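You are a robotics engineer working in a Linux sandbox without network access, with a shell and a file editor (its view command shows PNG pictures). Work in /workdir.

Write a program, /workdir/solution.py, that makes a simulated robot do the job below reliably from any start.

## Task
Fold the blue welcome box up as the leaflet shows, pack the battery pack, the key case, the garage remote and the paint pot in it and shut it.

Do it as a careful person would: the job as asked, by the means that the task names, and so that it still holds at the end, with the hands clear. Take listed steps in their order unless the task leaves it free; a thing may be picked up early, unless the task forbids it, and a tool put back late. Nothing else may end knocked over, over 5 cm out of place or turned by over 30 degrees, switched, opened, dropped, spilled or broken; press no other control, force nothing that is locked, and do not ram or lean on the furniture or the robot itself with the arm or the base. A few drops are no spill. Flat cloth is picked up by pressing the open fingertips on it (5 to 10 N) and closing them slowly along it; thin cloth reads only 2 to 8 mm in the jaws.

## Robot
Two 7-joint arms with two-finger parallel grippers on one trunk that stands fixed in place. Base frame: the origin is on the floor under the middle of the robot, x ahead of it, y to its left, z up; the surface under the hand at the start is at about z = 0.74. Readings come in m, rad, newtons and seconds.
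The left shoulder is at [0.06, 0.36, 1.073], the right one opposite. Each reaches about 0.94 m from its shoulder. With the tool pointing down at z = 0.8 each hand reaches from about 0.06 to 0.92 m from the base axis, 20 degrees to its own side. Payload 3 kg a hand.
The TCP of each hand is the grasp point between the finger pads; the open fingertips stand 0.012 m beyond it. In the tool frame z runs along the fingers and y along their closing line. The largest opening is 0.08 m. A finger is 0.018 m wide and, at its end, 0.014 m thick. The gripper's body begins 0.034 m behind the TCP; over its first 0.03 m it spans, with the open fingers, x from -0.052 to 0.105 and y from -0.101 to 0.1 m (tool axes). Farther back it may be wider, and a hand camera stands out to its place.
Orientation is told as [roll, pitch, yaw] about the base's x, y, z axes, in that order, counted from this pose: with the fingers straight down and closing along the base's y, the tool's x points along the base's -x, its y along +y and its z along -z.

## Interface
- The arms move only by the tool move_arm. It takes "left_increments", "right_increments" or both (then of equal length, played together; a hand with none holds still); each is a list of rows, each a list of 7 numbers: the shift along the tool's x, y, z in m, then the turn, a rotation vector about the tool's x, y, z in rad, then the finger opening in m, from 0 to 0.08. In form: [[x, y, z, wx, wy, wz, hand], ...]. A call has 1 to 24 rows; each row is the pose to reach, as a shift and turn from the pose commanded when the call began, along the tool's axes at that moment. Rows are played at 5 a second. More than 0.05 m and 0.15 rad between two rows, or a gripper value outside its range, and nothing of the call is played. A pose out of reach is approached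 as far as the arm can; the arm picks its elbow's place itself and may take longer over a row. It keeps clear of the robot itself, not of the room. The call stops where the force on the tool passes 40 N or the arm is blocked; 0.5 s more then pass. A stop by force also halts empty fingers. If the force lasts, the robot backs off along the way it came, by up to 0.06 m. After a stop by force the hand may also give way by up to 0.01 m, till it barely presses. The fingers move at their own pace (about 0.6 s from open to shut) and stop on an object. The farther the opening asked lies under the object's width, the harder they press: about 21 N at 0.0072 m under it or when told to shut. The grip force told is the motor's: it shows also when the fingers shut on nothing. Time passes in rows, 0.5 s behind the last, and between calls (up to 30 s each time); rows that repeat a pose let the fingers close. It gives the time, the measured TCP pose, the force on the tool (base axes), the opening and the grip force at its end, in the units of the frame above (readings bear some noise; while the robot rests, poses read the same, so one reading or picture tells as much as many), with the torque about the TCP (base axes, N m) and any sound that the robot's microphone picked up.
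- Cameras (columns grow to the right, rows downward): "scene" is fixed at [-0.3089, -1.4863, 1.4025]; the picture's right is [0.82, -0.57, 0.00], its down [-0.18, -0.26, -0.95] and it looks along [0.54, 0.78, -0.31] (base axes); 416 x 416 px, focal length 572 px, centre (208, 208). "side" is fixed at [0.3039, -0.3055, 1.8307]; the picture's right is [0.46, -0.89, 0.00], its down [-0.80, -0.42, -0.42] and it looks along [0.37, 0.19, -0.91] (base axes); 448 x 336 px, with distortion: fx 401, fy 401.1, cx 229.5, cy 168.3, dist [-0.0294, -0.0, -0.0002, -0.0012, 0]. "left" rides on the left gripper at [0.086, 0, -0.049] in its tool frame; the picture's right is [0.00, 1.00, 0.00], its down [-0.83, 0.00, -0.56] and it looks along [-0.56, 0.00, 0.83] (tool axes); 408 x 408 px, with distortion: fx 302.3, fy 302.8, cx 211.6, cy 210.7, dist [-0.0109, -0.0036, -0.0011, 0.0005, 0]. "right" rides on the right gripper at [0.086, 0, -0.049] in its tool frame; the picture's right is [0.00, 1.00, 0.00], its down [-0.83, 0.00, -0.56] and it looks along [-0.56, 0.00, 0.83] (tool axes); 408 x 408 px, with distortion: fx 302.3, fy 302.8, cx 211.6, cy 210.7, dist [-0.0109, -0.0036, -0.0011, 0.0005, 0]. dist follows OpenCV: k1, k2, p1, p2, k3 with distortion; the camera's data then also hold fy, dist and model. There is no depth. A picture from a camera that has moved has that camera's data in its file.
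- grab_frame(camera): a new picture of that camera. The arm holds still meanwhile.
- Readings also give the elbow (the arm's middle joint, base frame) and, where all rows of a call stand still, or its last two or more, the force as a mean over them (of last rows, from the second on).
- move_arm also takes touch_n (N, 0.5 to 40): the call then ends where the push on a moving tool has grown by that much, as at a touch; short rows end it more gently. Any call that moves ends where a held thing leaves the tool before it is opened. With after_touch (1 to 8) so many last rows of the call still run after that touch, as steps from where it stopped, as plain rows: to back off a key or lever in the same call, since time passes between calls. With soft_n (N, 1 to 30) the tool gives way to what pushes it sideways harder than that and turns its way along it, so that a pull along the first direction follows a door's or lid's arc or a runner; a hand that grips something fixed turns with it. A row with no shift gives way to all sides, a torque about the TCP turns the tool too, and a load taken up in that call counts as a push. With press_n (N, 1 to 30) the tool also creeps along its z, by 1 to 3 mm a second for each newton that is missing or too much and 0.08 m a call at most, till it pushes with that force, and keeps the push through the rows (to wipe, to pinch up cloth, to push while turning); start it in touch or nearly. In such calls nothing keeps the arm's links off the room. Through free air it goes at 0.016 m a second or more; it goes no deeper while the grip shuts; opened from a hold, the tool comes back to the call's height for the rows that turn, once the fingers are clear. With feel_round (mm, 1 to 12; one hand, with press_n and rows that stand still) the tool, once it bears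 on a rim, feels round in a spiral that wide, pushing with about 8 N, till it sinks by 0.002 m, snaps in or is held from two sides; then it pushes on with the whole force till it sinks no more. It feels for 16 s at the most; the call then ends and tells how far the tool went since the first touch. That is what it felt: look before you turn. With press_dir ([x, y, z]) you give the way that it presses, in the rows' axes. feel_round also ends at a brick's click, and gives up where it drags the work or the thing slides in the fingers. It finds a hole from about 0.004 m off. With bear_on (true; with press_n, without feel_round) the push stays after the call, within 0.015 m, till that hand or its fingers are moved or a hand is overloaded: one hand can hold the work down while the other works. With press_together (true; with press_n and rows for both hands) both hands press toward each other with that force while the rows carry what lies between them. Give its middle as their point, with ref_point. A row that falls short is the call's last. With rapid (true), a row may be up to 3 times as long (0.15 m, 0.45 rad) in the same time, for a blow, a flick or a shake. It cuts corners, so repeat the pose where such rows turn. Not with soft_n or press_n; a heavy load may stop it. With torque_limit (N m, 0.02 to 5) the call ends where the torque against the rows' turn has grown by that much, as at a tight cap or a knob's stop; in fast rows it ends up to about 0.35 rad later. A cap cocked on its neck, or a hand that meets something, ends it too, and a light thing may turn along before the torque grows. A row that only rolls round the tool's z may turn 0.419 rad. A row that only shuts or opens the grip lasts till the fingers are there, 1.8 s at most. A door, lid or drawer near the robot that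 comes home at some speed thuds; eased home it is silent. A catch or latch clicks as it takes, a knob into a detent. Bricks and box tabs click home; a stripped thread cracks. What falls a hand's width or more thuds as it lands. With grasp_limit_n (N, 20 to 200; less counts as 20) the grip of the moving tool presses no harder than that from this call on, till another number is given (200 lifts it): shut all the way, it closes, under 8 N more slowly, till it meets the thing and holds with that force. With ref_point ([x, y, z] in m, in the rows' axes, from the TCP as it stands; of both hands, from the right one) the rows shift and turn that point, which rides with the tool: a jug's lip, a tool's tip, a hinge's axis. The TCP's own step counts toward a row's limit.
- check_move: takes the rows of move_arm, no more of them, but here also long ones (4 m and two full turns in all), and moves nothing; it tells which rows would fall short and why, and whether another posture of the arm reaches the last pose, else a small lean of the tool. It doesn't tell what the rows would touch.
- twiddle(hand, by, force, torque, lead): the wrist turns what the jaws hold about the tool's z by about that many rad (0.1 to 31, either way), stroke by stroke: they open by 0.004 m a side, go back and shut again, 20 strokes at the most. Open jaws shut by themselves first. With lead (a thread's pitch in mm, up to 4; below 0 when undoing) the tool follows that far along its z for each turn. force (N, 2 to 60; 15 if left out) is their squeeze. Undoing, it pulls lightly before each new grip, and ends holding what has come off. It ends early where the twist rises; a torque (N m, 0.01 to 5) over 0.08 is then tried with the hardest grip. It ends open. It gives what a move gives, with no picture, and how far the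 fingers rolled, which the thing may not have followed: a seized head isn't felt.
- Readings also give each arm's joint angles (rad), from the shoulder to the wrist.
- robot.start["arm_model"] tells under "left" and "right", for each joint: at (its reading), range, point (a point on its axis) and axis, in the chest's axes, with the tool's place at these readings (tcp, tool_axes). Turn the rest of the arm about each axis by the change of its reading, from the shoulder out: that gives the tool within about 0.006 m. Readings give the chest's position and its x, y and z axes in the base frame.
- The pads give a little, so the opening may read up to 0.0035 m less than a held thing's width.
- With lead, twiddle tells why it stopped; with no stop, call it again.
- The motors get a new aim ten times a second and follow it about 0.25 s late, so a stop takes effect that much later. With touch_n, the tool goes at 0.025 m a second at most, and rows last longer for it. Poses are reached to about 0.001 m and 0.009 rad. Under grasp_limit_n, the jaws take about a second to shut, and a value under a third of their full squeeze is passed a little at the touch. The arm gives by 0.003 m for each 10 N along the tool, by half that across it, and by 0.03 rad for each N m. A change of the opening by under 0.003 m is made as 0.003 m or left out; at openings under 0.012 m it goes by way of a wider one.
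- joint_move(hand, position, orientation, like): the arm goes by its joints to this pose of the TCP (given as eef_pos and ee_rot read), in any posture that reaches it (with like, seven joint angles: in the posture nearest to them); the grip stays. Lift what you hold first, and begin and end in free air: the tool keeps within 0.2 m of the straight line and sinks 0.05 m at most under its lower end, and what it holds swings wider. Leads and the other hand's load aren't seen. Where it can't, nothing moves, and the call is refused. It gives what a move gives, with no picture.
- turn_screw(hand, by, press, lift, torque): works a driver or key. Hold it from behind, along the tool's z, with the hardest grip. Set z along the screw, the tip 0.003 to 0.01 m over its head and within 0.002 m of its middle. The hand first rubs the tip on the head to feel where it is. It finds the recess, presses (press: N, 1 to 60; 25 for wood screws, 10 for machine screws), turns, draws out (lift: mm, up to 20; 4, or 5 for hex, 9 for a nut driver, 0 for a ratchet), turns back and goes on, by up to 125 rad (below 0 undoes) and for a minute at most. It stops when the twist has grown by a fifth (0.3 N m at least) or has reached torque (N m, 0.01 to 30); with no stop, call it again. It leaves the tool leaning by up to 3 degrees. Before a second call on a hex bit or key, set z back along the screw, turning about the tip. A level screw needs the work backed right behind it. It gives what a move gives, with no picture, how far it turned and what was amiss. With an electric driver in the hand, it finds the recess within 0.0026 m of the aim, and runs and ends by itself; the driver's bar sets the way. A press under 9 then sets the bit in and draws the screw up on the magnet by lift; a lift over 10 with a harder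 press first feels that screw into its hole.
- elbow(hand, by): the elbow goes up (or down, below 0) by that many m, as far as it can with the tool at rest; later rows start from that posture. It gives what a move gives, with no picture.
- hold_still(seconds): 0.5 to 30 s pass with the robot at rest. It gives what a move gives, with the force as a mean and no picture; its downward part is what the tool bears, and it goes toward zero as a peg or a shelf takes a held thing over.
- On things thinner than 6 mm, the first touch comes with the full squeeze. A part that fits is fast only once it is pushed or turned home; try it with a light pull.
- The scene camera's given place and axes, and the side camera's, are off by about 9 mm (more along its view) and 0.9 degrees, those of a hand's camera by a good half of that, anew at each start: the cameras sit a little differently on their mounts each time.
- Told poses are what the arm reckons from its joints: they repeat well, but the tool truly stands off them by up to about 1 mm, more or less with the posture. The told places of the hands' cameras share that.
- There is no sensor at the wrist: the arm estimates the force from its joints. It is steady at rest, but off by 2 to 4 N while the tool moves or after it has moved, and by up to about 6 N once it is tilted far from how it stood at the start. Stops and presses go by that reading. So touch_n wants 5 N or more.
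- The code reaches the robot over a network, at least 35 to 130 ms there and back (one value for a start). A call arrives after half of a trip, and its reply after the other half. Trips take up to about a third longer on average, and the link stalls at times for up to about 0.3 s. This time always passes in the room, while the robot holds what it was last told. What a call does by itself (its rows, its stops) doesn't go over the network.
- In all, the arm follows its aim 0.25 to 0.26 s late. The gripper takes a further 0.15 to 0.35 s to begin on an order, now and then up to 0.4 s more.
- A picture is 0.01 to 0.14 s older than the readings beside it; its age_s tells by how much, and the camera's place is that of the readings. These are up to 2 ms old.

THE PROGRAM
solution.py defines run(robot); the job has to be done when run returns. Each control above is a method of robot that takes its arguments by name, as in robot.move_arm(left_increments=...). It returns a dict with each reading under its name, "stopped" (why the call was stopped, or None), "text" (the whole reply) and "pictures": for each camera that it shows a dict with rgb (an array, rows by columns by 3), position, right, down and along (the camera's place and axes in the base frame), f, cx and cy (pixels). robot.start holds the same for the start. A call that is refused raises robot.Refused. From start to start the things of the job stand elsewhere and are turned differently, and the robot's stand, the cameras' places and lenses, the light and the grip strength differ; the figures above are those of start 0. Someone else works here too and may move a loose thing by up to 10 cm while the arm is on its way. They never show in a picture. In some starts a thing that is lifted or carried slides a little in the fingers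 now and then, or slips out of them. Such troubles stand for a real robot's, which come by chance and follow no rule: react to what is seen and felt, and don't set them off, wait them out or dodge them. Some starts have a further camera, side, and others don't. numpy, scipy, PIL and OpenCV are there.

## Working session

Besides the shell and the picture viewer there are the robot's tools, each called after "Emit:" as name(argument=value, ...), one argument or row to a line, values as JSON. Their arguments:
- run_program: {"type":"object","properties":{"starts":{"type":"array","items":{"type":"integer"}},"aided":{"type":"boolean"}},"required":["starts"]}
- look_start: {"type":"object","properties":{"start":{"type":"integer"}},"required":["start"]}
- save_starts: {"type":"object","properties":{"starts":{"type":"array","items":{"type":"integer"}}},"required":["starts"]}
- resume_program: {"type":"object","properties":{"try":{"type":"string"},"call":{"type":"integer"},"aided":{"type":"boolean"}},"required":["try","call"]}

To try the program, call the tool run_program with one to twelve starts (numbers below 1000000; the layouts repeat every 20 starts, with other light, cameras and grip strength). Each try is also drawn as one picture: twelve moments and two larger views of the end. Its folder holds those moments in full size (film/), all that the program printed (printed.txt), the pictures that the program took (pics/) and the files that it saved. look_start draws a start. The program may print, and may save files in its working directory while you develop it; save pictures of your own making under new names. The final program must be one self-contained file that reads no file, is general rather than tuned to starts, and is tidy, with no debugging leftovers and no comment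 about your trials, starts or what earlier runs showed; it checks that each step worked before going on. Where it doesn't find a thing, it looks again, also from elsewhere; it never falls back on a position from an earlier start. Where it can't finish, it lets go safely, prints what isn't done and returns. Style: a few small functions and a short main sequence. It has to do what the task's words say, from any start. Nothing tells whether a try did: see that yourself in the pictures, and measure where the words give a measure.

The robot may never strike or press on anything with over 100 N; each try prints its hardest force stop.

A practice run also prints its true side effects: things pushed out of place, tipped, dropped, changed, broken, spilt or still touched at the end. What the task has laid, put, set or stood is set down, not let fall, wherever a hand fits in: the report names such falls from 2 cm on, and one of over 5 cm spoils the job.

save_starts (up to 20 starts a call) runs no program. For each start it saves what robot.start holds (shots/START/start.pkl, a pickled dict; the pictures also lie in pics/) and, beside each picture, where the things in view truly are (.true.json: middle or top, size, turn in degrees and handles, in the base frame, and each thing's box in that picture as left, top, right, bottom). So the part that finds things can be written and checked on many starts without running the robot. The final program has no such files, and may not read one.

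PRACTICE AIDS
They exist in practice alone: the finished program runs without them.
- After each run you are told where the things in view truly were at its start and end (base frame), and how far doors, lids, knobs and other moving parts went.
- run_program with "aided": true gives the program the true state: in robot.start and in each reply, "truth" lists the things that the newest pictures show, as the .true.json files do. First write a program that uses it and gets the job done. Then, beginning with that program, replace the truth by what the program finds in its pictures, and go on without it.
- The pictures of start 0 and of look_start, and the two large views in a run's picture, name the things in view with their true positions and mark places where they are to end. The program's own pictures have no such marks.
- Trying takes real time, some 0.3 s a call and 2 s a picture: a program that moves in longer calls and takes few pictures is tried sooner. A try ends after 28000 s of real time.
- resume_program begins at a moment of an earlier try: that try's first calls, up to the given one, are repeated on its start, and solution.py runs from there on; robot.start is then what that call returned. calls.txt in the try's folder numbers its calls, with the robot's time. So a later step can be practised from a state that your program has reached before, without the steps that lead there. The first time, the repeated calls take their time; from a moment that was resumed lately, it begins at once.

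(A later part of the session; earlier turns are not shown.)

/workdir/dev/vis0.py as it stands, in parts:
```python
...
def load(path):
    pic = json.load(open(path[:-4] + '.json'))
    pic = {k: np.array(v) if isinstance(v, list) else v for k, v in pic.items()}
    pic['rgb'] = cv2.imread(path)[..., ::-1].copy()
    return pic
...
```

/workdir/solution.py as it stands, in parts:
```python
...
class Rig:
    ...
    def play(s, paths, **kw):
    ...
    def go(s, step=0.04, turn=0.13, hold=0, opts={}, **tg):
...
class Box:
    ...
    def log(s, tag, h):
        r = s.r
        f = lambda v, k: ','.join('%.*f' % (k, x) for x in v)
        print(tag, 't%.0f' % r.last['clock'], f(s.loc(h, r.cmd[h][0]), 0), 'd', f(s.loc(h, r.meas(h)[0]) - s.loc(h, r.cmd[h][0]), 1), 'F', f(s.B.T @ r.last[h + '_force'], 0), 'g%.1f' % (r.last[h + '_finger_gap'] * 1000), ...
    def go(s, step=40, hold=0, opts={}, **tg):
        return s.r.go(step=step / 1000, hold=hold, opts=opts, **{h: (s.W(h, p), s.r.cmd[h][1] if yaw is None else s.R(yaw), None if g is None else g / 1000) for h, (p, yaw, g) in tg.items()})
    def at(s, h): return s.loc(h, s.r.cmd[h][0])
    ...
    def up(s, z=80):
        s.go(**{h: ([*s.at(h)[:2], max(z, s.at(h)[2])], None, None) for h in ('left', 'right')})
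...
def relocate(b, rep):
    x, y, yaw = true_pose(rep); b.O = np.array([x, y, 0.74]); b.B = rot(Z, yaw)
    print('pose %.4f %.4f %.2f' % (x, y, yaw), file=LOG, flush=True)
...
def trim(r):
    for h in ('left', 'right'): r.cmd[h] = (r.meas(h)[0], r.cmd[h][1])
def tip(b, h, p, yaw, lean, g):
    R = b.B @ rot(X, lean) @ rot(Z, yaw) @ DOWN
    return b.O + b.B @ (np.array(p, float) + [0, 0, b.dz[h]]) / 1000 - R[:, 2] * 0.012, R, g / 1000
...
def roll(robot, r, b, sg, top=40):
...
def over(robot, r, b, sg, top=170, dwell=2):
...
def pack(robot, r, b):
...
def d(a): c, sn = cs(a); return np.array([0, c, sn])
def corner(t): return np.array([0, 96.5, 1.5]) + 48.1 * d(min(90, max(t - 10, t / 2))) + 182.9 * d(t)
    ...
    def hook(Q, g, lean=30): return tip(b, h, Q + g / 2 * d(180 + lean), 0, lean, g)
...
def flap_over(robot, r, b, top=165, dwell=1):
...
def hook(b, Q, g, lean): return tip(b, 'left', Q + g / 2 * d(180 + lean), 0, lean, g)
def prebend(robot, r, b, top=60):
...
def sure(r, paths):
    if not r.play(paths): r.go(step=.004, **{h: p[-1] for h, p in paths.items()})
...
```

```bash
cd /workdir; cat dev/lib2.py dev/lib3.py dev/lib5.py dev/lib6.py dev/lib7.py
```

```text
def cs(a): return np.cos(np.radians(a)), np.sin(np.radians(a))
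def dev(s, h): return s.loc(h, s.r.meas(h)[0]) - s.at(h)
def steer(s, h, H, u, L, w, top, dwell=5, zc=0.8):
    H = np.array([*H, 1.5]); u = np.array([*u, 0.0]); pre = 3.5
    def C(th, ph, pv):
        c, sn = cs(th)
        p = H + (L - ph) * c * u + (L - pv) * sn * Z
        if th <= 90: return p + (zc - 1.5) * (Z * c - u * sn) + u * w
        return p - 1.5 * (Z * c - u * sn) + u * (w - zc - np.interp(th, [125, 160], [0, 4]))
    def on(t):
        pv = np.interp(t, [100, 135], [3, 0])
        return C(t, pre if t < 90 else pv, pv)
    s.go(**{h: (C(0, -6, 0) + 8 * Z, None, None)})
    s.path(h, [C(0, -6, 0) + 3 * Z, C(0, -6, 0), C(0, -4, 0), C(0, -1, 0), C(0, pre / 2, 0), C(0, pre, 0)]); s.log('edge', h)
    for k in range(3):
        d = dev(s, h) @ u
        if d > 1.8: break
        pre += min(2.5, (2.5 - d) * 1.3); s.path(h, [C(0, pre, 0)]); s.log('edge', h)
    s.path(h, [on(t) for t in (1.5, 4, 7, 11, 15, 20, 25, 30, 36, 42, 48, 54, 60, 66, 72, 78, 84, 90)]); s.log('arc 90', h)
    if top > 90:
        s.path(h, [on(t) for t in np.linspace(90, top, int(np.ceil((top - 90) / 7)) + 1)[1:]] + [on(top)] * dwell); s.log('arc %d' % top, h)
    back = [C(t, -3, -3) for t in np.arange(top - 10, 100, -12)] or [C(top, 0, 0), C(top, -3, -3)]
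    s.path(h, back + [back[-1] + 8 * Z, back[-1] + 20 * Z]); s.log('free', h)
Box.steer = steer
def ear_pt(sg, y, a, bb, sig):
    c, sn = cs(sig)
    return np.array([sg * (91.5 + a * c - bb * sn - 40), y, 1.5 + a * sn + bb * c])
def ears(robot, r, b):
    b.go(left=((-68, 70, 60), -90, 80), right=((-116, -120, 60), 90, 0))
    robot.grab_frame(camera='right')
    b.press('left', 8); b.press('right', 3); b.go(right=((-116, -120, 15), None, None))
    b.steer('right', (-112, -93.2), (0, -1), 61.4, 8.8, 170)
    b.up(); b.go(left=((68, 70, 60), -90, 80), right=((116, -140, 80), 90, 0))
    b.press('left', 8); b.press('right', 3); b.go(right=((116, -140, 15), None, None))
    b.steer('right', (112, -93.2), (0, -1), 61.4, 8.8, 170, dwell=10)
    b.up(); b.go(left=((116, 120, 80), -90, 0), right=((33, -135, 80), 90, 80))
    robot.grab_frame(camera='left')
    b.press('right', 8); b.press('left', 3); b.go(left=((116, 120, 15), None, None))
    b.steer('left', (132, 93.1), (0, 1), 55.1, 8.8, 170, dwell=3)
    b.up(); b.go(left=((-132, 160, 80), -90, 0), right=((-33, -135, 80), 90, 80))
    robot.grab_frame(camera='left')
    b.press('right', 8)
    b.steer('left', (-132, 93.1), (0, 1), 55.1, 8.8, 170)
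    b.up(80)
def sides(robot, r, b):
    b.go(left=((22, 48, 80), -90, 80), right=((-106, -93.2, 80), 90, 80))
    robot.grab_frame(camera='right')
    b.press('left', 8)
    for sg in (-1, 1):
        b.go(right=((sg * 106, -93.2, 29.5), 90, 80))
        for seg in ((0, 3, 7, 12, 18, 24, 30), range(36, 61, 6), (66, 72, 78, 84, 88, 91)):
            b.path('right', [ear_pt(sg, -93.2, 46.5, 28, t) for t in seg]); b.log('side %d' % seg[-1], 'right')
        b.path('right', [b.at('right') - 3 * Z] * (10 if sg < 0 else 1)); b.log('pressed', 'right')
        if sg < 0:
            b.path('right', [ear_pt(sg, -93.2, 47, 28, t) for t in (88, 80, 70, 60, 50, 40)] + [ear_pt(sg, -93.2, 47, 28, 40) + 30 * Z]); b.log('free', 'right')
            b.up(80); b.go(left=((-22, 48, 80), -90, 80), right=((106, -93.2, 80), 90, 80)); robot.grab_frame(camera='right'); b.press('left', 8)
    b.go(left=((-22, 48, 80), -90, 80)); b.log('b off', 'right')
    p = ear_pt(-1, 93.1, 38.8, 50, 47)
    b.go(left=((p[0], p[1], 80), -90, 80))
    robot.grab_frame(camera='left')
    b.path('left', [p + 5 * Z, p, p - 1.5 * Z]); b.log('on ear', 'left')
    def pedal(t):
        return ear_pt(-1, 93.1, 38.8, 50, t) if t < 63 else ear_pt(-1, 93.1, 45, 37.5, t) + 14 * X
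    for seg in ((51, 56, 61, 66, 71), (76, 81, 86, 90)):
        b.path('left', [pedal(t) - 1.5 * Z for t in seg]); b.log('pedal %d' % seg[-1], 'left')
    b.path('left', [pedal(90) - 5 * Z, pedal(90) - 9 * Z]); b.log('held', 'left')
    b.go(right=(b.at('right') + 35 * Z, None, None)); b.log('f off', 'left')
    robot.grab_frame(camera='scene')
def e(a): c, sn = cs(a); return np.array([0, -c, sn])
def front(robot, r, b):
    b.go(right=((0, -220, 70), 0, 0))
    robot.grab_frame(camera='right')
    b.steer('right', (0, -151.4), (0, -1), 47.9, 14, 100, dwell=0)
    g = 32
    def C(al, be, ga):
        H2 = np.array([0, -96.5, 1.5]) + 48 * e(al) + 6.9 * e(al + be); psi = al + be + ga
        p = H2 + 1.5 * e(psi - 90) + (47.9 * e(psi) - 16 * Z if psi < 90 else 31.9 * e(psi))
        return p - (14 + g / 2) * Y
    b.go(right=(C(0, 0, 50) + [0, -10, 40], 0, g), hold=2); b.go(right=(C(0, 0, 50) + [0, -10, 0], 0, g)); b.log('behind', 'right')
    for seg in np.linspace(0, 1, 24).reshape(4, -1):
        b.path('right', [C(90 * t, 30 * t, 50 + 15 * t) for t in seg]); b.log('raise %.2f' % seg[-1], 'right')
    robot.grab_frame(camera='right')
    for z in (40, 30, 24):
        b.go(step=5, right=((0, -93, z), 0, g)); b.log('down', 'right')
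    robot.grab_frame(camera='right')
    for g in (22, 14, 10, 6):
        b.go(hold=3, right=((0, -93, 24), 0, g)); b.log('pinch', 'right')
    robot.grab_frame(camera='right')
    b.go(hold=3, right=((0, -93, 24), 0, 25)); b.log('open', 'right')
    b.go(right=((0, -93, 80), 0, 25)); b.log('off', 'right')
    b.up(); b.log('off', 'left')
    robot.grab_frame(camera='scene')
PARENT = {'inner wall': 'wall top', 'wall top': 'front wall', 'lid': 'back wall', 'lid flap': 'lid', 'left lid wing': 'lid', 'right lid wing': 'lid', 'left back ear': 'left side', 'left front ear': 'left side', 'right back ear': 'right side', 'right front ear': 'right side'}
def true_pose(rep):
    P = parts(rep); A, Bq = [], []
    def flat(n): return n is None or (n in P and abs(P[n]['now']) < 2 and flat(PARENT.get(n)))
    for n, t in P.items():
        if n in FLAT and flat(PARENT.get(n)):
            A.append(FLAT[n][1]); Bq.append(t['pivot'][:2])
            if flat(n): A.append(FLAT[n][0]); Bq.append(t['centre'][:2])
    if 'blue welcome box' in P: A.append((0, 0)); Bq.append(P['blue welcome box']['centre'][:2])
    if len(A) < 3: return (*P['blue welcome box']['centre'][:2], P['blue welcome box']['yaw'])
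    A = np.array(A) @ [1, 1j] / 1000; Bq = np.array(Bq) @ [1, 1j]
    w = np.sum((Bq - Bq.mean()) * np.conj(A - A.mean())); w /= abs(w); o = Bq.mean() - w * A.mean()
    return o.real, o.imag, np.degrees(np.angle(w))
def relocate(b, rep):
    x, y, yaw = true_pose(rep); b.O = np.array([x, y, 0.74]); b.B = rot(Z, yaw)
    print('pose %.4f %.4f %.2f' % (x, y, yaw), file=LOG, flush=True)
def e(a): c, sn = cs(a); return np.array([0, -c, sn])
def chain(al, be, ga, r=47.9, off=0):
    psi = al + be + ga
    return np.array([0, -96.5, 1.5]) + 48 * e(al) + 6.9 * e(al + be) + r * e(psi) + off * e(psi - 90)
def steer(s, h, H, u, L, w, top, dwell=5, zc=0.8, pv0=3):
    H = np.array([*H, 1.5]); u = np.array([*u, 0.0]); pre = 3.0
    def C(th, ph, pv):
        c, sn = cs(th)
        p = H + (L - ph) * c * u + (L - pv) * sn * Z
        if th <= 90: return p + (zc - 1.5) * (Z * c - u * sn) + u * w
        return p - 1.5 * (Z * c - u * sn) + u * (w - zc - np.interp(th, [125, 160], [0, 4]))
    def on(t):
        pv = np.interp(t, [100, 135], [pv0, 0])
        return C(t, pre if t < 90 else pv, pv) - Z * np.interp(t, [120, 170], [0, 4])
    s.go(**{h: (C(0, -6, 0) + 8 * Z, None, None)})
    s.path(h, [C(0, -6, 0) + 3 * Z, C(0, -6, 0), C(0, -4, 0), C(0, -1, 0), C(0, pre / 2, 0), C(0, pre, 0)]); s.log('edge', h)
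    for k in range(3):
        d = dev(s, h) @ u
        if d > 1.5: break
        pre += min(2.5, (2.2 - d) * 1.3); s.path(h, [C(0, pre, 0)]); s.log('edge', h)
    for seg in ((1.5, 4, 7, 11, 15, 20, 25, 30), (36, 42, 48, 54, 60), (66, 72, 78), (84, 90)):
        s.path(h, [on(t) for t in seg]); s.log('arc %d' % seg[-1], h)
    if top > 90:
        for seg in np.array_split(np.linspace(90, top, int(np.ceil((top - 90) / 7)) + 1)[1:], 3):
            s.path(h, [on(t) for t in seg]); s.log('arc %d' % seg[-1], h)
        s.path(h, [on(top)] * dwell)
    back = [C(t, -3, -3) for t in np.arange(top - 10, 100, -12)] or [C(top, 0, 0), C(top, -3, -3)]
    s.path(h, back + [back[-1] + 8 * Z, back[-1] + 20 * Z]); s.log('free', h)
Box.steer = steer
def trim(r):
    for h in ('left', 'right'): r.cmd[h] = (r.meas(h)[0], r.cmd[h][1])
def tip(b, h, p, yaw, lean, g):
    R = b.B @ rot(X, lean) @ rot(Z, yaw) @ DOWN
    return b.O + b.B @ (np.array(p, float) + [0, 0, b.dz[h]]) / 1000 - R[:, 2] * 0.012, R, g / 1000
def roll(robot, r, b, sg, top=40):
    yawB = -180 if sg > 0 else 0
    b.go(left=((sg * 101, 245, 60), yawB, 80)); r.cmd['left'] = (r.meas('left')[0], r.cmd['left'][1])
    b.go(left=((sg * 101, 245, 8), yawB, 80)); b.go(step=4, left=((sg * 101, 245, -7), yawB, 80)); b.log('pin', 'left')
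    A = np.array([sg * 90, 0, 1.5])
    def P(t):
        T = rot(Y, sg * t); p = A + T @ (np.array([0, -93, 6 + 12]) - A) + 3 * Z * min(1, t / 20)
        return b.O + b.B @ (p + b.dz['right'] * Z) / 1000, b.B @ T @ DOWN, 0.0
    for seg in np.array_split(np.linspace(0, top, 13)[1:], 4):
        r.play({'right': [P(t) for t in seg]}); b.log('roll %d T%s' % (seg[-1], r.last['right_torque']), 'right')
    print(r.last['right_joint angles'], r.last['right_elbow'], r.last['left_elbow'], file=LOG)
    robot.grab_frame(camera='scene')
    r.play({'right': [P(t) for t in np.linspace(top, 0, 9)[1:]]}); b.log('back', 'right')
    b.go(left=((sg * 101, 245, 60), yawB, 80)); b.log('unpin', 'left')
def over(robot, r, b, sg, top=170, dwell=2):
    h = 'left'; u = np.array([sg, 0, 0.]); H = np.array([sg * 87, 296, 1.5])
    def C(th, pre=0):
        c, sn = cs(th)
        p = H + 1.5 * (u * sn - Z * c) + (38.5 * (u * c + Z * sn) - 7 * Z if th < 90 else 31.5 * (u * c + Z * sn))
        return p + (14 - pre) * u - Z * np.interp(th, [120, 170], [0, 4])
    b.go(left=((sg * 146, 296, 60), -90, 0), right=((-sg * 12, 188, 70), 90, 80)); trim(r)
    relocate(b, robot.grab_frame(camera='left'))
    b.go(left=((sg * 146, 296, 8), -90, 0), right=((-sg * 12, 188, 8), 90, 80)); b.go(step=4, left=((sg * 146, 296, 2), -90, 0), right=((-sg * 12, 188, -8), 90, 80)); b.log('hold', 'right')
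    b.path(h, [C(13, -2), C(13, 1), C(14, 3)]); b.log('edge', h)
    for seg in np.array_split(np.linspace(18, top, 24), 6):
        b.path(h, [C(t, np.interp(t, [20, 50, 120, 160], [4, 6, 4, 0])) for t in seg]); b.log('arc %d' % seg[-1], h)
    b.path(h, [b.at(h)] * dwell + [C(t) + 3 * Z for t in range(top - 10, 90, -12)] + [C(90, -5) + 30 * Z]); b.log('free', h)
    b.up(70)
def pack(robot, r, b):
    T = {}
    for cam in ('scene', 'left', 'right'): T.update(parts(robot.grab_frame(camera=cam)))
    T.update({'battery pack': dict(centre=[.555, .378], yaw=77), 'paint pot': dict(centre=[.714, .418], yaw=90), 'key case': dict(centre=[.606, -.316], yaw=-86), 'garage remote': dict(centre=[.548, -.416], yaw=29 + 90)})
    for name, h, w, spot in (('battery pack', 'left', 53, (-31, 39)), ('paint pot', 'left', 42, (35, -36)), ('key case', 'right', 45, (-34, -36)), ('garage remote', 'right', 34, (39, 39))):
        o = 'left' if h == 'right' else 'right'; out = -90 if h == 'left' else 90
        p = b.loc(h, np.array([*T[name]['centre'][:2], .74]))[:2]; yaw = (T[name]['yaw'] - 5.6 - out + 90) % 180 - 90 + out
        b.go(**{h: ((*p, 90), yaw, 80), o: ((0, -250 if o == 'right' else 300, 120), -out, None)}); trim(r)
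        b.go(step=25, **{h: ((*p, 4), yaw, 80)}); b.go(**{h: ((*p, 4), yaw, 0)}); b.log('grip', h)
        b.go(**{h: ((*p, 90), yaw, 0)}); b.go(**{h: ((*spot, 90), out, 0)}); trim(r)
        b.go(step=25, **{h: ((*spot, 15), out, 0)}); b.go(step=4, **{h: ((*spot, 7), out, 0)}); b.log('set', h)
        b.go(**{h: ((*spot, 7), out, w + 8)}); b.log('open', h); b.go(**{h: ((*spot, 90), out, None)})
    robot.grab_frame(camera='right')
def d(a): c, sn = cs(a); return np.array([0, c, sn])
def corner(t): return np.array([0, 96.5, 1.5]) + 48.1 * d(min(90, max(t - 10, t / 2))) + 182.9 * d(t)
def shut(robot, r, b):
    h = 'left'
    b.go(left=((0, 338, 90), 0, 60), right=((0, -93, 90), 0, 30)); trim(r)
    relocate(b, robot.grab_frame(camera='right'))
    b.go(step=25, left=((0, 335, 18), 0, 60), right=((0, -93, 25), 0, 30)); b.go(left=((0, 327.5, 18), 0, 60)); b.go(left=((0, 327.5, 18), 0, 0), right=((0, -93, 25), 0, 0)); b.log('pinch', h)
    def pinched(t):
        lean = np.interp(t, [25, 70], [0, 30]); return tip(b, h, corner(t) + 16.5 * d(90 + lean), 0, lean, 0)
    def hook(Q, g, lean=30): return tip(b, h, Q + g / 2 * d(180 + lean), 0, lean, g)
    def Q(t, k=35): return corner(t) + 1.5 * d(t - 90) - k * d(max(t, 120))
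    r.play({h: [pinched(t) for t in np.linspace(0, 75, 16)[1:]]}); b.log('lift', h)
    r.play({h: [hook(Q(75, -16.5), g) for g in (8, 16, 24, 32, 40)]}); b.log('open', h)
    r.play({h: [hook(Q(75 + k / 2, -16.5 + 5.15 * k), 40 + 4 * k) for k in range(1, 11)]}); b.log('hook', h)
    robot.grab_frame(camera='scene')
    b.go(right=((0, -93, 25), 0, 30)); b.go(right=((0, -93, 60), 0, 30)); b.go(right=((0, -380, 100), 0, 30)); b.log('f off', h)
    for seg in np.array_split(np.arange(85, 161, 5), 4):
        r.play({h: [hook(Q(t), 80) for t in seg]}); b.log('arc %d' % seg[-1], h)
    robot.grab_frame(camera='scene'); robot.grab_frame(camera='left')
    for seg in np.array_split(np.linspace(80, 36, 12)[1:], 2):
        r.play({h: [hook(Q(160), g) for g in seg]}); b.log('tuck', h)
    robot.grab_frame(camera='left')
    for seg in ((162, 164, 166), (168, 170, 171)):
        r.play({h: [hook(Q(t), 36) for t in seg]}); b.log('enter %d' % seg[-1], h)
    robot.grab_frame(camera='scene'); robot.grab_frame(camera='left')
    r.play({h: [hook(Q(171), g) for g in (40, 44, 48)]}); b.log('let', h)
    r.play({h: [hook(Q(171 + k * .6), 48, 30 - 5 * k) for k in range(1, 7)]}); b.log('upright', h)
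    for t in (177, 179, 180, 181, 182):
        r.play({h: [hook(Q(t), 48, 0)]}); b.log('press %d' % t, h)
    b.go(left=(b.at(h) + 60 * Z, 0, 48)); b.log('off', h)
    r.last = robot.hold_still(seconds=10); robot.grab_frame(camera='scene'); b.go(left=(b.at(h) + 60 * Z, 0, 48)); b.log('later', h)
def flap_over(robot, r, b, top=165, dwell=1):
    h = 'left'; H = np.array([0, 327.5, 1.5])
    def C(th):
        return H + 1.5 * d(th - 90) + (39 * d(th) - 7 * Z if th < 90 else 32 * d(th)) + 7.8 * Y - Z * np.interp(th, [120, 170], [0, 2])
    b.go(left=((0, 365, 80), -90, 80), right=((0, 180, 80), 90, 80)); trim(r)
    relocate(b, robot.grab_frame(camera='left'))
    b.go(left=((0, 365, 25), -90, 80), right=((0, 180, 8), 90, 80)); b.go(step=4, right=((0, 180, -5), 90, 80))
    b.path(h, [C(t) for t in np.linspace(50, top, 16)] + [C(top)] * dwell); b.log('flap', h)
    b.path(h, [C(t) + 3 * Z for t in range(top - 10, 80, -12)] + [C(80) + 30 * Z]); b.log('free', h); b.up(80)
def hook(b, Q, g, lean): return tip(b, 'left', Q + g / 2 * d(180 + lean), 0, lean, g)
def prebend(robot, r, b, top=60):
    h = 'left'
    b.go(left=((0, 329, 80), 0, 40), right=((0, -93, 80), 0, 30)); trim(r)
    b.go(step=25, left=((0, 329, 18), 0, 40), right=((0, -93, 25), 0, 30)); b.go(left=((0, 327.5, 18), 0, 0), right=((0, -93, 25), 0, 0)); b.log('pinch', h)
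    def pinched(t, g=0):
        lean = np.interp(t, [10, 50], [0, 35]); return tip(b, h, corner(t) + 16.5 * d(90 + lean), 0, lean, g)
    r.play({h: [pinched(t) for t in np.linspace(0, top, 11)[1:]]}); b.log('lift', h)
    r.play({h: [pinched(t) for t in np.linspace(top, 17, 9)[1:]]}); r.go(left=pinched(17, 40)); b.log('open', h)
    b.go(left=(b.at(h) + 40 * Z, None, 40), right=((0, -93, 25), 0, 30)); b.up(80); b.log('off', h)
def sure(r, paths):
    if not r.play(paths): r.go(step=.004, **{h: p[-1] for h, p in paths.items()})
def shut(robot, r, b):
    h = 'left'
    def stop(lean): return tip(b, 'right', np.array([0, -98.5, 42]) - 8.8 * d(lean), 90, lean, 80)
    def Q(t, k=35, lean=0): return corner(t) + 1.5 * d(max(t - 90, lean)) - k * d(max(t, 90 + lean))
    b.go(right=((0, -115, 80), 90, 80)); trim(r)
    relocate(b, robot.grab_frame(camera='right'))
    def on(t):
        lean = np.interp(t, [50, 110], [-33, 0])
        return hook(b, Q(t, np.interp(t, [30, 50, 85, 115], [4.5, 9, 17, 35]), lean), np.interp(t, [90, 115], [70, 80]), lean)
    b.go(step=25, right=((0, -112, 42), 90, 80)); r.go(right=stop(15), left=hook(b, Q(9, -75, -33) + 12 * d(-33), 70, -33)); trim(r)
    r.go(step=.015, left=hook(b, Q(9, 4.5, -33) + 8 * d(-33), 70, -33)); b.log('behind %s' % r.last['left_elbow'], h)
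    for seg in np.array_split(np.arange(10, 131, 5), 2):
        r.play({h: [on(t) for t in seg], 'right': [stop(np.interp(t, [40, 90], [15, 40])) for t in seg]}); b.log('arc %d' % seg[-1], h)
    r.go(right=tip(b, 'right', (0, -330, 60), 90, 30, 80)); b.log('f off', h)
    for seg in np.array_split(np.arange(135, 161, 5), 1):
        r.play({h: [on(t) for t in seg]}); b.log('arc %d' % seg[-1], h)
    def tuck(t, th, rho):
        v = corner(t) + rho * d(t + th) + 1.5 * d(t + th - 90) - Q(t)
        return Q(t), np.linalg.norm(v), np.degrees(np.arctan2(-v[2], -v[1]))
    sure(r, {h: [hook(b, Q(160), g, l) for g, l in ((76, 0), (72, 1), (68, 2), (64, 4))]}); b.log('near', h)
    for seg in np.array_split(np.linspace(58, 106, 9), 3):
        sure(r, {h: [hook(b, *tuck(160, th, np.interp(th, [58, 106], [33, 27]))) for th in seg]}); b.log('tuck %d' % seg[-1], h)
    for seg in ((162, 164, 166), (168, 170)):
        sure(r, {h: [hook(b, *tuck(t, 106, 27)) for t in seg]}); b.log('enter %d' % seg[-1], h)
    robot.grab_frame(camera='right')
    _, g, l = tuck(170, 106, 27)
    sure(r, {h: [hook(b, Q(170 + k * .8), g + 3.2 * max(0, k - 3), l * (1 - k / 6)) for k in range(1, 7)]}); b.log('upright', h)
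    for t in (177, 180, 182):
        sure(r, {h: [hook(b, Q(t), 50, 0)]}); b.log('press %d' % t, h)
    b.go(left=(b.at(h) + 25 * Z, 0, 50)); b.log('off', h)
    for k in range(2):
        r.last = robot.hold_still(seconds=10); b.go(left=(b.at(h), 0, 50)); b.log('later', h)
    for t in (177, 180, 182, 183, 184):
        sure(r, {h: [hook(b, Q(t), 50, 0)]}); b.log('press %d' % t, h)
    r.last = robot.hold_still(seconds=20)
    b.go(left=(b.at(h) + 60 * Z, 0, 50)); b.log('off', h)
    for k in range(2):
        r.last = robot.hold_still(seconds=15); b.go(left=(b.at(h), 0, 50)); b.log('later', h)
    robot.grab_frame(camera='scene'); robot.grab_frame(camera='right'); robot.grab_frame(camera='left')
```

```bash
cd /workdir; for f in e8 e9 e10 e15 e17; do echo "#### $f"; cat dev/$f.py; done; ls runs
```

```text
#### e8
def run(robot):
    r = Rig(robot); b = Box(r, 0, 0, 0); b.dz = {'left': 0.1, 'right': -0.7}
    r.cmd['left'] = (r.cmd['left'][0] - rot(Z, 5.1) @ np.array([2.4, -1.8, 8.6]) / 1000, rot(Z, 5.1 - 90) @ DOWN); r.gap = {'left': .08, 'right': .08}
    relocate(b, robot.grab_frame(camera='right'))
    b.go(right=((0, -93.2, 70), 90, 80)); b.go(step=5, right=((0, -93.2, 42), 90, 80)); b.log('f on both', 'right')
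    b.go(left=((0, 93.1, 70), -90, 80)); b.log('b off', 'left')
    b.go(hold=3, left=((0, 86, 60), -90, 14)); b.go(step=20, left=((0, 86, 8), -90, 14)); b.go(step=4, left=((0, 86, -7), -90, 14)); b.log('b', 'left')
    b.go(right=((0, -93.2, 70), 90, 80)); b.log('f off', 'left')
    b.go(right=((0, -225, 70), 0, 0))
    relocate(b, robot.grab_frame(camera='right'))
    def P(t, pre=2.5): return chain(t, .7 * t, .6 * t) + [0, pre - 10.1, -0.7]
    b.go(right=(P(0, -6) + 8 * Z, 0, 0))
    b.path('right', [P(0, -6) + 3 * Z, P(0, -6), P(0, -4), P(0, -1), P(0, 1), P(0)]); b.log('edge', 'right')
    for seg in ((.5, 1.2, 2.5, 4, 6), (8, 10, 12, 15), (18, 21, 24, 27), (30, 33, 36)):
        b.path('right', [P(t) for t in seg]); b.log('curl %g' % seg[-1], 'right')
    b.path('right', [P(t, -(36 - t) / 3) for t in (32, 28, 24, 20, 16, 12)]); b.log('back', 'right')
    g = 32
    def C(al, be, ga):
        psi = al + be + ga
        return (chain(al, be, ga, 47.9, 1.5) - 15 * Z if psi < 90 else chain(al, be, ga, 32.9, 1.5)) - (13 + g / 2) * Y
    b.go(right=(C(10, 7, 6) + [0, -12, 0], 0, 0)); b.go(hold=3, right=(C(10, 7, 6) + [0, -12, 0], 0, g)); b.log('behind', 'right')
    for seg in np.linspace(10, 90, 24).reshape(4, -1):
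        b.path('right', [C(t, np.interp(t, [0, 36, 90], [0, 25, 48]), np.interp(t, [0, 36, 90], [0, 22, 42])) for t in seg]); b.log('raise %.0f' % seg[-1], 'right')
    robot.grab_frame(camera='right')
    for y, z in ((-88, 45), (-90, 35), (-93, 24)):
        b.go(step=4, right=((0, y, z), 0, g)); b.log('down', 'right')
    robot.grab_frame(camera='right')
    for g in (22, 14, 10, 6):
        b.go(hold=3, right=((0, -93, 24), 0, g)); b.log('pinch', 'right')
    robot.grab_frame(camera='right')
    b.go(hold=3, right=((0, -93, 24), 0, 25)); b.log('open', 'right')
    b.go(right=((0, -93, 80), 0, 25)); b.log('off', 'right')
    b.up(); b.log('off', 'left')
    robot.grab_frame(camera='scene')
#### e9
EPS = 0.15
def run(robot):
    r = Rig(robot); b = Box(r, 0.5175, -0.0583, 5.71); b.dz = {'left': 0.1, 'right': -0.7}
    b0 = Box(r, 0.5167, -0.0579, 5.71); b0.dz = b.dz
    r.cmd['right'] = (b0.W('right', (0, -93, 24)), b0.R(0)); r.cmd['left'] = (b0.W('left', (-2, 87, -7)), b0.R(-90))
    def log(t): b.log(t + ' %.0f' % (r.last['right_gripper_force']), 'right')
    b.go(step=4, right=((0, -93, 3), 0, 22)); log('down')
    b.go(hold=5, right=((0, -93, 3), 0, 0)); log('pinch')
    b.go(hold=3, right=((0, -93, 2), 0, 5)); log('relax')
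    for z in (-2, -6):
        b.go(right=((0, -93, z), 0, 5)); log('down')
    b.go(hold=3, right=((0, -93, 12), 0, 25)); log('open')
    b.go(right=((0, -93, 70), 0, 25)); log('up')
    b.go(right=((0, -90, 60), 90, 80)); log('over')
    for z in (53, 50, 47, 44, 41, 38, 50, 60):
        b.go(right=((0, -90, z), 90, 80)); log('press')
    b.up(); log('off')
    robot.grab_frame(camera='scene')
#### e10
def run(robot):
    r = Rig(robot); b = Box(r, 0.5175, -0.0583, 5.71); b.dz = {'left': 0.1, 'right': -0.7}
    b.go(left=((0, 317, 80), -90, 80), right=((-145, 210, 80), 90, 0))
    relocate(b, robot.grab_frame(camera='right'))
    b.press('left', 10)
    b.steer('right', (-87, 210), (-1, 0), 40.4, 10.3, 170, dwell=3)
    b.go(right=((-60, 205, 80), 90, 0)); b.go(right=((145, 205, 80), 90, 0))
    relocate(b, robot.grab_frame(camera='right'))
    b.steer('right', (87, 210), (1, 0), 40.4, 10.3, 170, dwell=3, pv0=5)
    b.up(); b.go(left=((0, 385, 80), -90, 80), right=((0, 185, 80), 90, 60))
    relocate(b, robot.grab_frame(camera='left'))
    b.press('right', 10)
    b.steer('left', (0, 327.5), (0, 1), 40, 8.8, 115, dwell=1, pv0=5)
    b.up()
    robot.grab_frame(camera='scene')
#### e15
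def run(robot):
    r = Rig(robot); b = Box(r, 0.5175, -0.058, 5.67); b.dz = {'left': 0.1, 'right': -0.7}
    b.go(left=((0, 245, 70), -90, 80), right=((0, -93, 70), 0, 40)); trim(r)
    relocate(b, robot.grab_frame(camera='right'))
    b.go(step=15, right=((0, -93, 6), 0, 40)); b.go(right=((0, -93, 6), 0, 0)); b.log('grip', 'right')
    for sg in (1, -1): roll(robot, r, b, sg)
    b.go(right=((0, -93, 6), 0, 40)); b.up(70); b.log('off', 'right')
    for sg in (-1, 1): over(robot, r, b, sg)
    robot.grab_frame(camera='scene')
#### e17
EPS = 0.25
def run(robot):
    r = Rig(robot); b = Box(r, 0.522, -0.054, 5.67); b.dz = {'left': 0.1, 'right': -0.7}
    prebend(robot, r, b, 75); shut(robot, r, b)
002_start19
003_start8
004_start8
005_start1
005_start11
005_start28
006_start8
007_start8
008_start8
009_start8
010_start8
011_start8
012_start8
013_start8
014_start8
015_start8
016_start8
017_start8
018_start8
019_start8
020_start8
021_start8
022_start8
023_start8
024_start8
025_start8
026_start8
027_start8
```

```bash
cd /workdir; cat runs/025_start8/log.txt | cut -c1-220; echo; cat runs/027_start8/log.txt | cut -c1-220; ls *.png dev/*.png 2>/dev/null | head -30
```

```text
pose 0.5219 -0.0543 5.80
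flap t386 0,305,9 d 0.2,-0.3,1.1 F 2,2,2 g79.9 iw=96.1 lbe=90.7 llw=87.9 ls=88.7 lf=167.5 rbe=89.1 rlw=89.5 rs=88.7 wt=83 | box [0.522, -0.054, 0.741] 6 0
free t389 -0,344,63 d 0.3,-0.8,0.3 F -1,1,0 g79.9 lf=86.3
pinch t396 0,328,18 d -0.0,0.4,-0.2 F 0,0,-1 g2.6 fw=89.6 iw=97.4 lf=90 | box [0.522, -0.054, 0.742] 6 0
lift t398 -0,203,208 d -0.1,0.3,-0.4 F 2,1,-1 g2.6 l=13.3 lf=64.3
open t402 -0,316,78 d 0.4,0.5,0.9 F -1,2,1 g39.6 l=-1 lf=81
off t404 -0,316,118 d 0.3,0.2,0.1 F 1,1,-1 g39.6 wt=81.5 | box [0.522, -0.054, 0.741] 6 0
pose 0.5221 -0.0540 5.74
behind [0.249, 0.3801, 1.339] t412 0,307,34 d -1.0,0.5,0.2 F -1,0,0 g59.8 bw=10.1 l=-2.1 lf=81.8
hook t413 0,298,35 d -0.6,0.4,0.5 F 0,1,-1 g60.0 | box [0.522, -0.055, 0.741] 6 0
arc 25 t414 0,282,92 d -0.7,0.3,0.5 F 0,-1,-1 g59.8 bw=21.7 l=1.6
arc 40 t416 0,252,144 d -0.6,0.2,-0.1 F 1,2,-0 g59.8 bw=33.2 l=5.8
arc 55 t417 -0,210,187 d -1.3,0.5,0.4 F 2,1,-1 g60.0 bw=44.6 l=10.1
arc 70 t418 -0,156,213 d -0.7,0.9,0.1 F 1,1,1 g59.8 bw=58.4 l=11.7
arc 85 t419 -0,98,219 d -1.5,0.8,-0.4 F 1,0,0 g59.8 bw=74.1 l=10.8 | box [0.522, -0.054, 0.741] 6 0
arc 100 t421 -0,40,207 d -0.7,0.5,-0.3 F 1,1,-0 g63.8 bw=90.3 l=9.4 | box [0.522, -0.055, 0.741] 6 0
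arc 115 t422 0,0,184 d -0.7,0.6,0.3 F 1,1,0 g70.1 l=23.8
arc 130 t423 -0,-32,164 d -1.1,0.6,0.4 F -1,1,1 g70.1 l=38.9
[0.2619, 0.2601, 1.3092] [0.296, -0.5279, 1.225]
f off t426 -0,-32,164 d -1.1,0.8,0.2 F 2,1,0 g70.1 
arc 140 t427 0,-52,143 d -0.8,0.7,0.2 F 1,2,0 g70.1 l=49
arc 150 t428 0,-68,115 d -1.5,0.7,0.3 F -0,-0,-0 g70.1 l=59.1
arc 160 t429 0,-79,86 d -0.5,0.4,0.7 F -1,0,2 g70.1 l=69
tuck t431 -1,-70,88 d 0.0,0.0,0.0 F 1,2,-1 g49.9 lf=98.3 stopped in row 5 (left hand): the held thing left the tool; the commanded pose is now the measured one
tuck t432 -0,-64,91 d -0.1,0.0,0.2 F 1,-1,1 g35.5 bw=85.4 lbe=89.6 l=75.1 lf=112.1 | box [0.522, -0.054, 0.741] 6 0
enter 166 t433 -0,-68,76 d 0.0,0.5,-0.0 F 1,-0,0 g35.5 bw=86.4 l=80 lf=110
enter 171 t434 -0,-71,64 d -0.1,-0.2,2.2 F -0,1,5 g34.8 l=83.5 lf=106.6
upright t436 -0,-75,65 d 0.0,0.0,0.7 F 0,1,2 g48.5 bw=88.8 l=85.7 lf=92.4
press 177 t437 0,-75,59 d 0.0,0.0,0.8 F 1,-1,1 g48.5 l=88 lf=91.1
press 179 t438 -0,-75,54 d -0.1,0.1,0.2 F 1,0,2 g48.5 l=90.1 lf=89.6
press 180 t439 0,-75,51 d -0.1,0.2,0.3 F 1,1,2 g48.5 l=90.9
press 181 t439 0,-75,49 d -0.0,0.2,0.3 F 1,0,2 g48.5 l=91.9 lf=88.2
press 182 t440 -0,-75,46 d 0.1,-0.0,0.8 F 0,-0,1 g48.5 l=92.8 lf=87.3
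off t441 -0,-75,106 d 0.2,0.8,-0.8 F 1,1,-1 g48.5 bw=85.3 l=75
later t453 -0,-75,166 d -0.5,0.1,0.6 F 0,-1,0 g48.5 bw=79.9 l=60 lf=86.6

pinch t384 -0,327,18 d -0.1,0.3,0.0 F 2,-0,1 g2.6 fw=89.6 lbe=90.5 llw=87.9 ls=88.8 lf=89.6 rbe=88.8 rlw=89.5 rs=88.8 wt=83 | box [0.522, -0.054, 0.741] 6 0
lift t386 -0,148,233 d -0.3,-0.2,-0.3 F 0,1,-1 g2.6 l=12.3 lf=49.5 wt=82.7 | box [0.521, -0.055, 0.741] 6 0
open t390 0,316,78 d -0.5,0.3,-0.2 F -0,1,0 g39.6 l=-1 lf=58.5 | box [0.521, -0.054, 0.741] 6 0
off t392 -0,316,118 d 0.0,0.0,-0.7 F 1,1,1 g39.6 wt=81.5 | box [0.521, -0.055, 0.741] 6 0
pose 0.5209 -0.0550 5.56
behind [0.2461, 0.4009, 1.338] t400 0,308,42 d 0.4,0.2,0.5 F 2,-1,-0 g69.6 bw=11.3 iw=97.5 l=-2.7 lf=61.2 | box [0.521, -0.056, 0.741] 5 0
arc 70 t403 0,152,214 d 0.0,0.3,0.4 F 1,0,0 g69.8 bw=60.5 l=9.3 lf=58.4 | box [0.521, -0.055, 0.741] 6 0
arc 130 t406 0,-37,164 d -0.5,0.4,-0.5 F 0,2,0 g78.0 bw=90.5 l=39.7 | box [0.521, -0.055, 0.741] 5 0
f off t408 0,-37,164 d -0.3,0.6,-0.3 F 0,1,0 g78.0 
arc 160 t409 -0,-82,102 d 0.3,0.2,0.5 F -1,1,1 g78.0 l=69.4
near t411 0,-75,99 d 0.8,0.5,0.4 F 1,0,1 g63.8 
tuck 70 t412 -0,-72,95 d -0.0,0.6,0.3 F 0,1,-0 g56.2 bw=89.3 l=71 lf=68.2 | box [0.521, -0.055, 0.741] 6 0
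tuck 88 t413 -0,-69,93 d -0.0,0.6,0.6 F -1,-0,0 g48.5 bw=85.4 l=75.8 lf=73.6 | box [0.521, -0.052, 0.741] 6 0
tuck 106 t414 -0,-65,92 d 0.7,0.5,0.5 F 1,-2,1 g40.6 l=76.2 lf=74.7 | box [0.52, -0.044, 0.741] 6 0
enter 166 t416 0,-70,75 d -0.3,0.4,0.8 F -0,1,1 g40.8 bw=86.2 l=81 lf=70.2 | box [0.52, -0.041, 0.741] 6 0
enter 170 t417 0,-72,64 d -0.1,-0.1,0.2 F 1,-0,0 g40.8 bw=86.7 iw=97.8 l=84.3 lf=65.4 wt=81.2 | box [0.519, -0.039, 0.741] 6 0
upright t418 0,-76,64 d -0.4,0.0,0.7 F 0,0,0 g49.7 bw=90.1 lbe=91.3 l=85 lf=51.6 | box [0.519, -0.038, 0.741] 6 0
press 177 t419 -0,-76,59 d -0.0,-0.2,1.5 F -1,0,2 g49.7 bw=90.6 lbe=91.8 l=86.3 lf=38.3
press 180 t420 -0,-76,51 d -0.0,-0.2,4.3 F -2,2,8 g49.9 l=87.8 lf=14.5
press 182 t421 0,-76,46 d 0.1,-0.6,8.7 F -5,5,16 g50.4 lf=9
off t422 0,-76,71 d -0.1,0.3,-0.5 F 0,-0,-1 g49.7 bw=89.4 lbe=90.8 l=83.9 lf=31.5
later t433 0,-76,71 d -0.1,0.1,-0.2 F 0,-1,-1 g49.7 | box [0.519, -0.039, 0.741] 6 0
later t444 0,-76,71 d -0.1,0.1,-0.2 F 0,-1,-1 g49.7 
press 177 t445 -0,-76,59 d -0.2,0.4,0.6 F 1,-1,0 g49.7 l=87.8 | box [0.519, -0.038, 0.741] 6 0
press 180 t446 -0,-76,51 d 0.4,-0.2,4.0 F -2,2,8 g49.9 bw=90.1 lbe=91.6 l=88.4 lf=11.2
press 182 t446 0,-76,46 d 0.1,-0.7,8.6 F -4,4,17 g50.4 lf=7.2
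press 183 t447 0,-76,43 d 0.1,-0.8,10.8 F -4,3,21 g50.2 lf=3.7 wt=82.1
press 184 t448 0,-76,41 d 0.4,-1.1,13.0 F -4,4,24 g50.2 wt=85.5
off t470 0,-76,101 d 0.0,0.4,0.1 F 1,-0,-0 g49.7 bw=85.7 lbe=89.2 l=77.7 lf=21 wt=87.6 | box [0.52, -0.039, 0.741] 6 0
later t486 0,-76,101 d 0.0,0.2,0.1 F 1,-0,0 g49.7 
later t502 0,-76,101 d 0.0,0.2,0.1 F 1,-0,0 g49.7 
```

```bash
cd /workdir; python3 -c "
import json
t=json.load(open('shots/8/pics/000_scene.true.json'))
t=t if isinstance(t,list) else t.get('things',t)
for x in t: print({k:v for k,v in x.items() if k not in ('box',)})
" | cut -c1-330; ls shots/8/pics
```

```text
{'name': 'blue welcome box', 'centre': [0.51, -0.053, 0.741], 'size': [0.183, 0.193, 0.003], 'yaw': 5.0, 'tilt': 0, 'foot_top_z': [0.74, 0.743]}
{'name': 'battery pack', 'centre': [0.555, 0.378, 0.748], 'size': [0.06, 0.053, 0.017], 'yaw': 77.0, 'tilt': 0, 'foot_top_z': [0.74, 0.757]}
{'name': 'blue welcome box inside', 'top': [0.51, -0.052, 0.743], 'size': [0.156, 0.156], 'yaw': 5.0}
{'name': 'key case', 'centre': [0.606, -0.316, 0.749], 'size': [0.07, 0.045, 0.018], 'yaw': -86.0, 'tilt': 0, 'foot_top_z': [0.74, 0.758]}
{'name': 'garage remote', 'centre': [0.548, -0.416, 0.748], 'size': [0.034, 0.066, 0.016], 'yaw': 29.0, 'tilt': 0, 'foot_top_z': [0.74, 0.756]}
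{'name': 'paint pot', 'centre': [0.714, 0.418, 0.75], 'size': [0.042, 0.042, 0.02], 'yaw': -119.0, 'tilt': 0, 'foot_top_z': [0.74, 0.76]}
{'name': 'blue welcome box lid', 'centre': [0.489, 0.182, 0.741], 'moves': 'turns', 'axis': [1.0, 0.09, 0.0], 'pivot': [0.498, 0.091, 0.741], 'now': 0.0, 'shut_open': [90.0, 0.0]}
{'name': 'blue welcome box right lid wing', 'centre': [0.595, 0.195, 0.741], 'handles': [[0.607, 0.207, 0.741]], 'moves': 'turns', 'axis': [0.09, -1.0, 0.0], 'pivot': [0.576, 0.19, 0.741], 'now': 0.0, 'shut_open': [90.0, 0.0]}
{'name': 'blue welcome box lid flap', 'centre': [0.48, 0.293, 0.741], 'handles': [[0.478, 0.305, 0.741]], 'moves': 'turns', 'axis': [1.0, 0.09, 0.0], 'pivot': [0.481, 0.273, 0.741], 'now': 0.0, 'shut_open': [90.0, 0.0]}
{'name': 'blue welcome box left lid wing', 'centre': [0.384, 0.176, 0.741], 'handles': [[0.37, 0.185, 0.741]], 'moves': 'turns', 'axis': [-0.09, 1.0, 0.0], 'pivot': [0.403, 0.174, 0.741], 'now': 0.0, 'shut_open': [90.0, 0.0]}
{'name': 'blue welcome box back wall', 'centre': [0.5, 0.067, 0.741], 'moves': 'turns', 'axis': [1.0, 0.09, 0.0], 'pivot': [0.502, 0.043, 0.741], 'now': -0.0, 'shut_open': [90.0, 0.0]}
{'name': 'blue welcome box inner wall', 'centre': [0.526, -0.228, 0.741], 'handles': [[0.527, -0.243, 0.741]], 'moves': 'turns', 'axis': [-1.0, -0.09, 0.0], 'pivot': [0.524, -0.204, 0.741], 'now': 0.0, 'shut_open': [90.0, 0.0]}
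{'name': 'blue welcome box right back ear', 'centre': [0.615, 0.077, 0.741], 'handles': [[0.609, 0.097, 0.741]], 'moves': 'turns', 'axis': [1.0, 0.09, 0.0], 'pivot': [0.618, 0.05, 0.741], 'now': 0.0, 'shut_open': [90.0, 0.0]}
{'name': 'blue welcome box wall top', 'centre': [0.524, -0.201, 0.741], 'moves': 'turns', 'axis': [-1.0, -0.09, 0.0], 'pivot': [0.523, -0.197, 0.741], 'now': -0.0, 'shut_open': [90.0, 0.0]}
{'name': 'blue welcome box front wall', 'centre': [0.521, -0.174, 0.741], 'moves': 'turns', 'axis': [-1.0, -0.09, 0.0], 'pivot': [0.519, -0.149, 0.741], 'now': -0.0, 'shut_open': [90.0, 0.0]}
{'name': 'blue welcome box left front ear', 'centre': [0.406, -0.186, 0.741], 'handles': [[0.418, -0.207, 0.741]], 'moves': 'turns', 'axis': [-1.0, -0.09, 0.0], 'pivot': [0.403, -0.156, 0.741], 'now': -0.0, 'shut_open': [90.0, 0.0]}
000_left.json
000_left.png
000_left.true.json
000_right.json
000_right.png
000_right.true.json
000_scene.json
000_scene.png
000_scene.true.json
000_side.json
000_side.png
000_side.true.json
```

```bash
cd /workdir; cat > dev/lib8.py <<'EOF'
def shut(robot, r, b):
    h = 'left'
    def stop(lean): return tip(b, 'right', np.array([0, -98.5, 42]) - 8.8 * d(lean), 90, lean, 80)
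    def Q(t, k=35, lean=0): return corner(t) + 1.5 * d(max(t - 90, lean)) - k * d(max(t, 90 + lean))
    b.go(right=((0, -115, 80), 90, 80)); trim(r)
    relocate(b, robot.grab_frame(camera='right'))
    def on(t):
        lean = np.interp(t, [50, 110, 130, 155], [-33, 0, 0, 30])
        return hook(b, Q(t, np.interp(t, [30, 50, 85, 115], [4.5, 9, 17, 30]), lean), np.interp(t, [90, 115], [70, 70]), lean)
    b.go(step=25, right=((0, -112, 42), 90, 80)); r.go(right=stop(15), left=hook(b, Q(9, -75, -33) + 12 * d(-33), 70, -33)); trim(r)
    r.go(step=.015, left=hook(b, Q(9, 4.5, -33) + 8 * d(-33), 70, -33)); b.log('behind %s' % r.last['left_elbow'], h)
    for seg in np.array_split(np.arange(10, 131, 5), 4):
        r.play({h: [on(t) for t in seg], 'right': [stop(np.interp(t, [40, 90], [15, 40])) for t in seg]}); b.log('arc %d' % seg[-1], h)
    r.go(right=tip(b, 'right', (0, -330, 60), 90, 30, 80)); b.log('f off', h)
    for t in np.arange(133, 161, 3):
        r.play({h: [on(t)]}); b.log('arc %d' % t, h)
        if np.linalg.norm(r.last['left_force']) > 12: break
    robot.grab_frame(camera='right'); robot.grab_frame(camera='scene')
    if t < 160: return
    for seg in np.array_split(np.linspace(70, 34, 10)[1:], 3):
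        sure(r, {h: [hook(b, Q(160, 30), g, 30) for g in seg]}); b.log('tuck', h)
    for seg in ((162, 164, 166), (168, 170)):
        sure(r, {h: [hook(b, Q(t, 30), 34, 30) for t in seg]}); b.log('enter %d' % seg[-1], h)
    robot.grab_frame(camera='right')
    sure(r, {h: [hook(b, Q(170 + k * .8, 30), 34 + 2.4 * k, 30 - 5 * k) for k in range(1, 7)]}); b.log('upright', h)
    for t in (177, 180, 182, 183, 184, 185):
        sure(r, {h: [hook(b, Q(t, 30), 50, 0)]}); b.log('press %d' % t, h)
    b.go(left=(b.at(h) + 60 * Z, 0, 50)); b.log('off', h)
    for k in range(3):
        r.last = robot.hold_still(seconds=15); b.go(left=(b.at(h), 0, 50)); b.log('later', h)
    robot.grab_frame(camera='scene'); robot.grab_frame(camera='right'); robot.grab_frame(camera='left')
EOF
cat > dev/e18.py <<'EOF'
EPS = 0.4
def run(robot):
    r = Rig(robot); b = Box(r, 0.5175, -0.058, 5.67); b.dz = {'left': 0.1, 'right': -0.7}
    b.go(left=((0, 245, 70), -90, 80), right=((0, -93, 70), 0, 40)); trim(r)
    relocate(b, robot.grab_frame(camera='right'))
    b.go(step=15, right=((0, -93, 6), 0, 40)); b.go(right=((0, -93, 6), 0, 0)); b.log('grip', 'right')
    for sg in (1, -1): roll(robot, r, b, sg)
    b.go(right=((0, -93, 6), 0, 40)); b.up(70); b.log('off', 'right')
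    for sg in (-1, 1): over(robot, r, b, sg, 135)
    flap_over(robot, r, b, 170); pack(robot, r, b)
    prebend(robot, r, b, 62); shut(robot, r, b)
EOF
cat dev/lib[0-8].py dev/e18.py > solution.py
```

```text
(no output)
```

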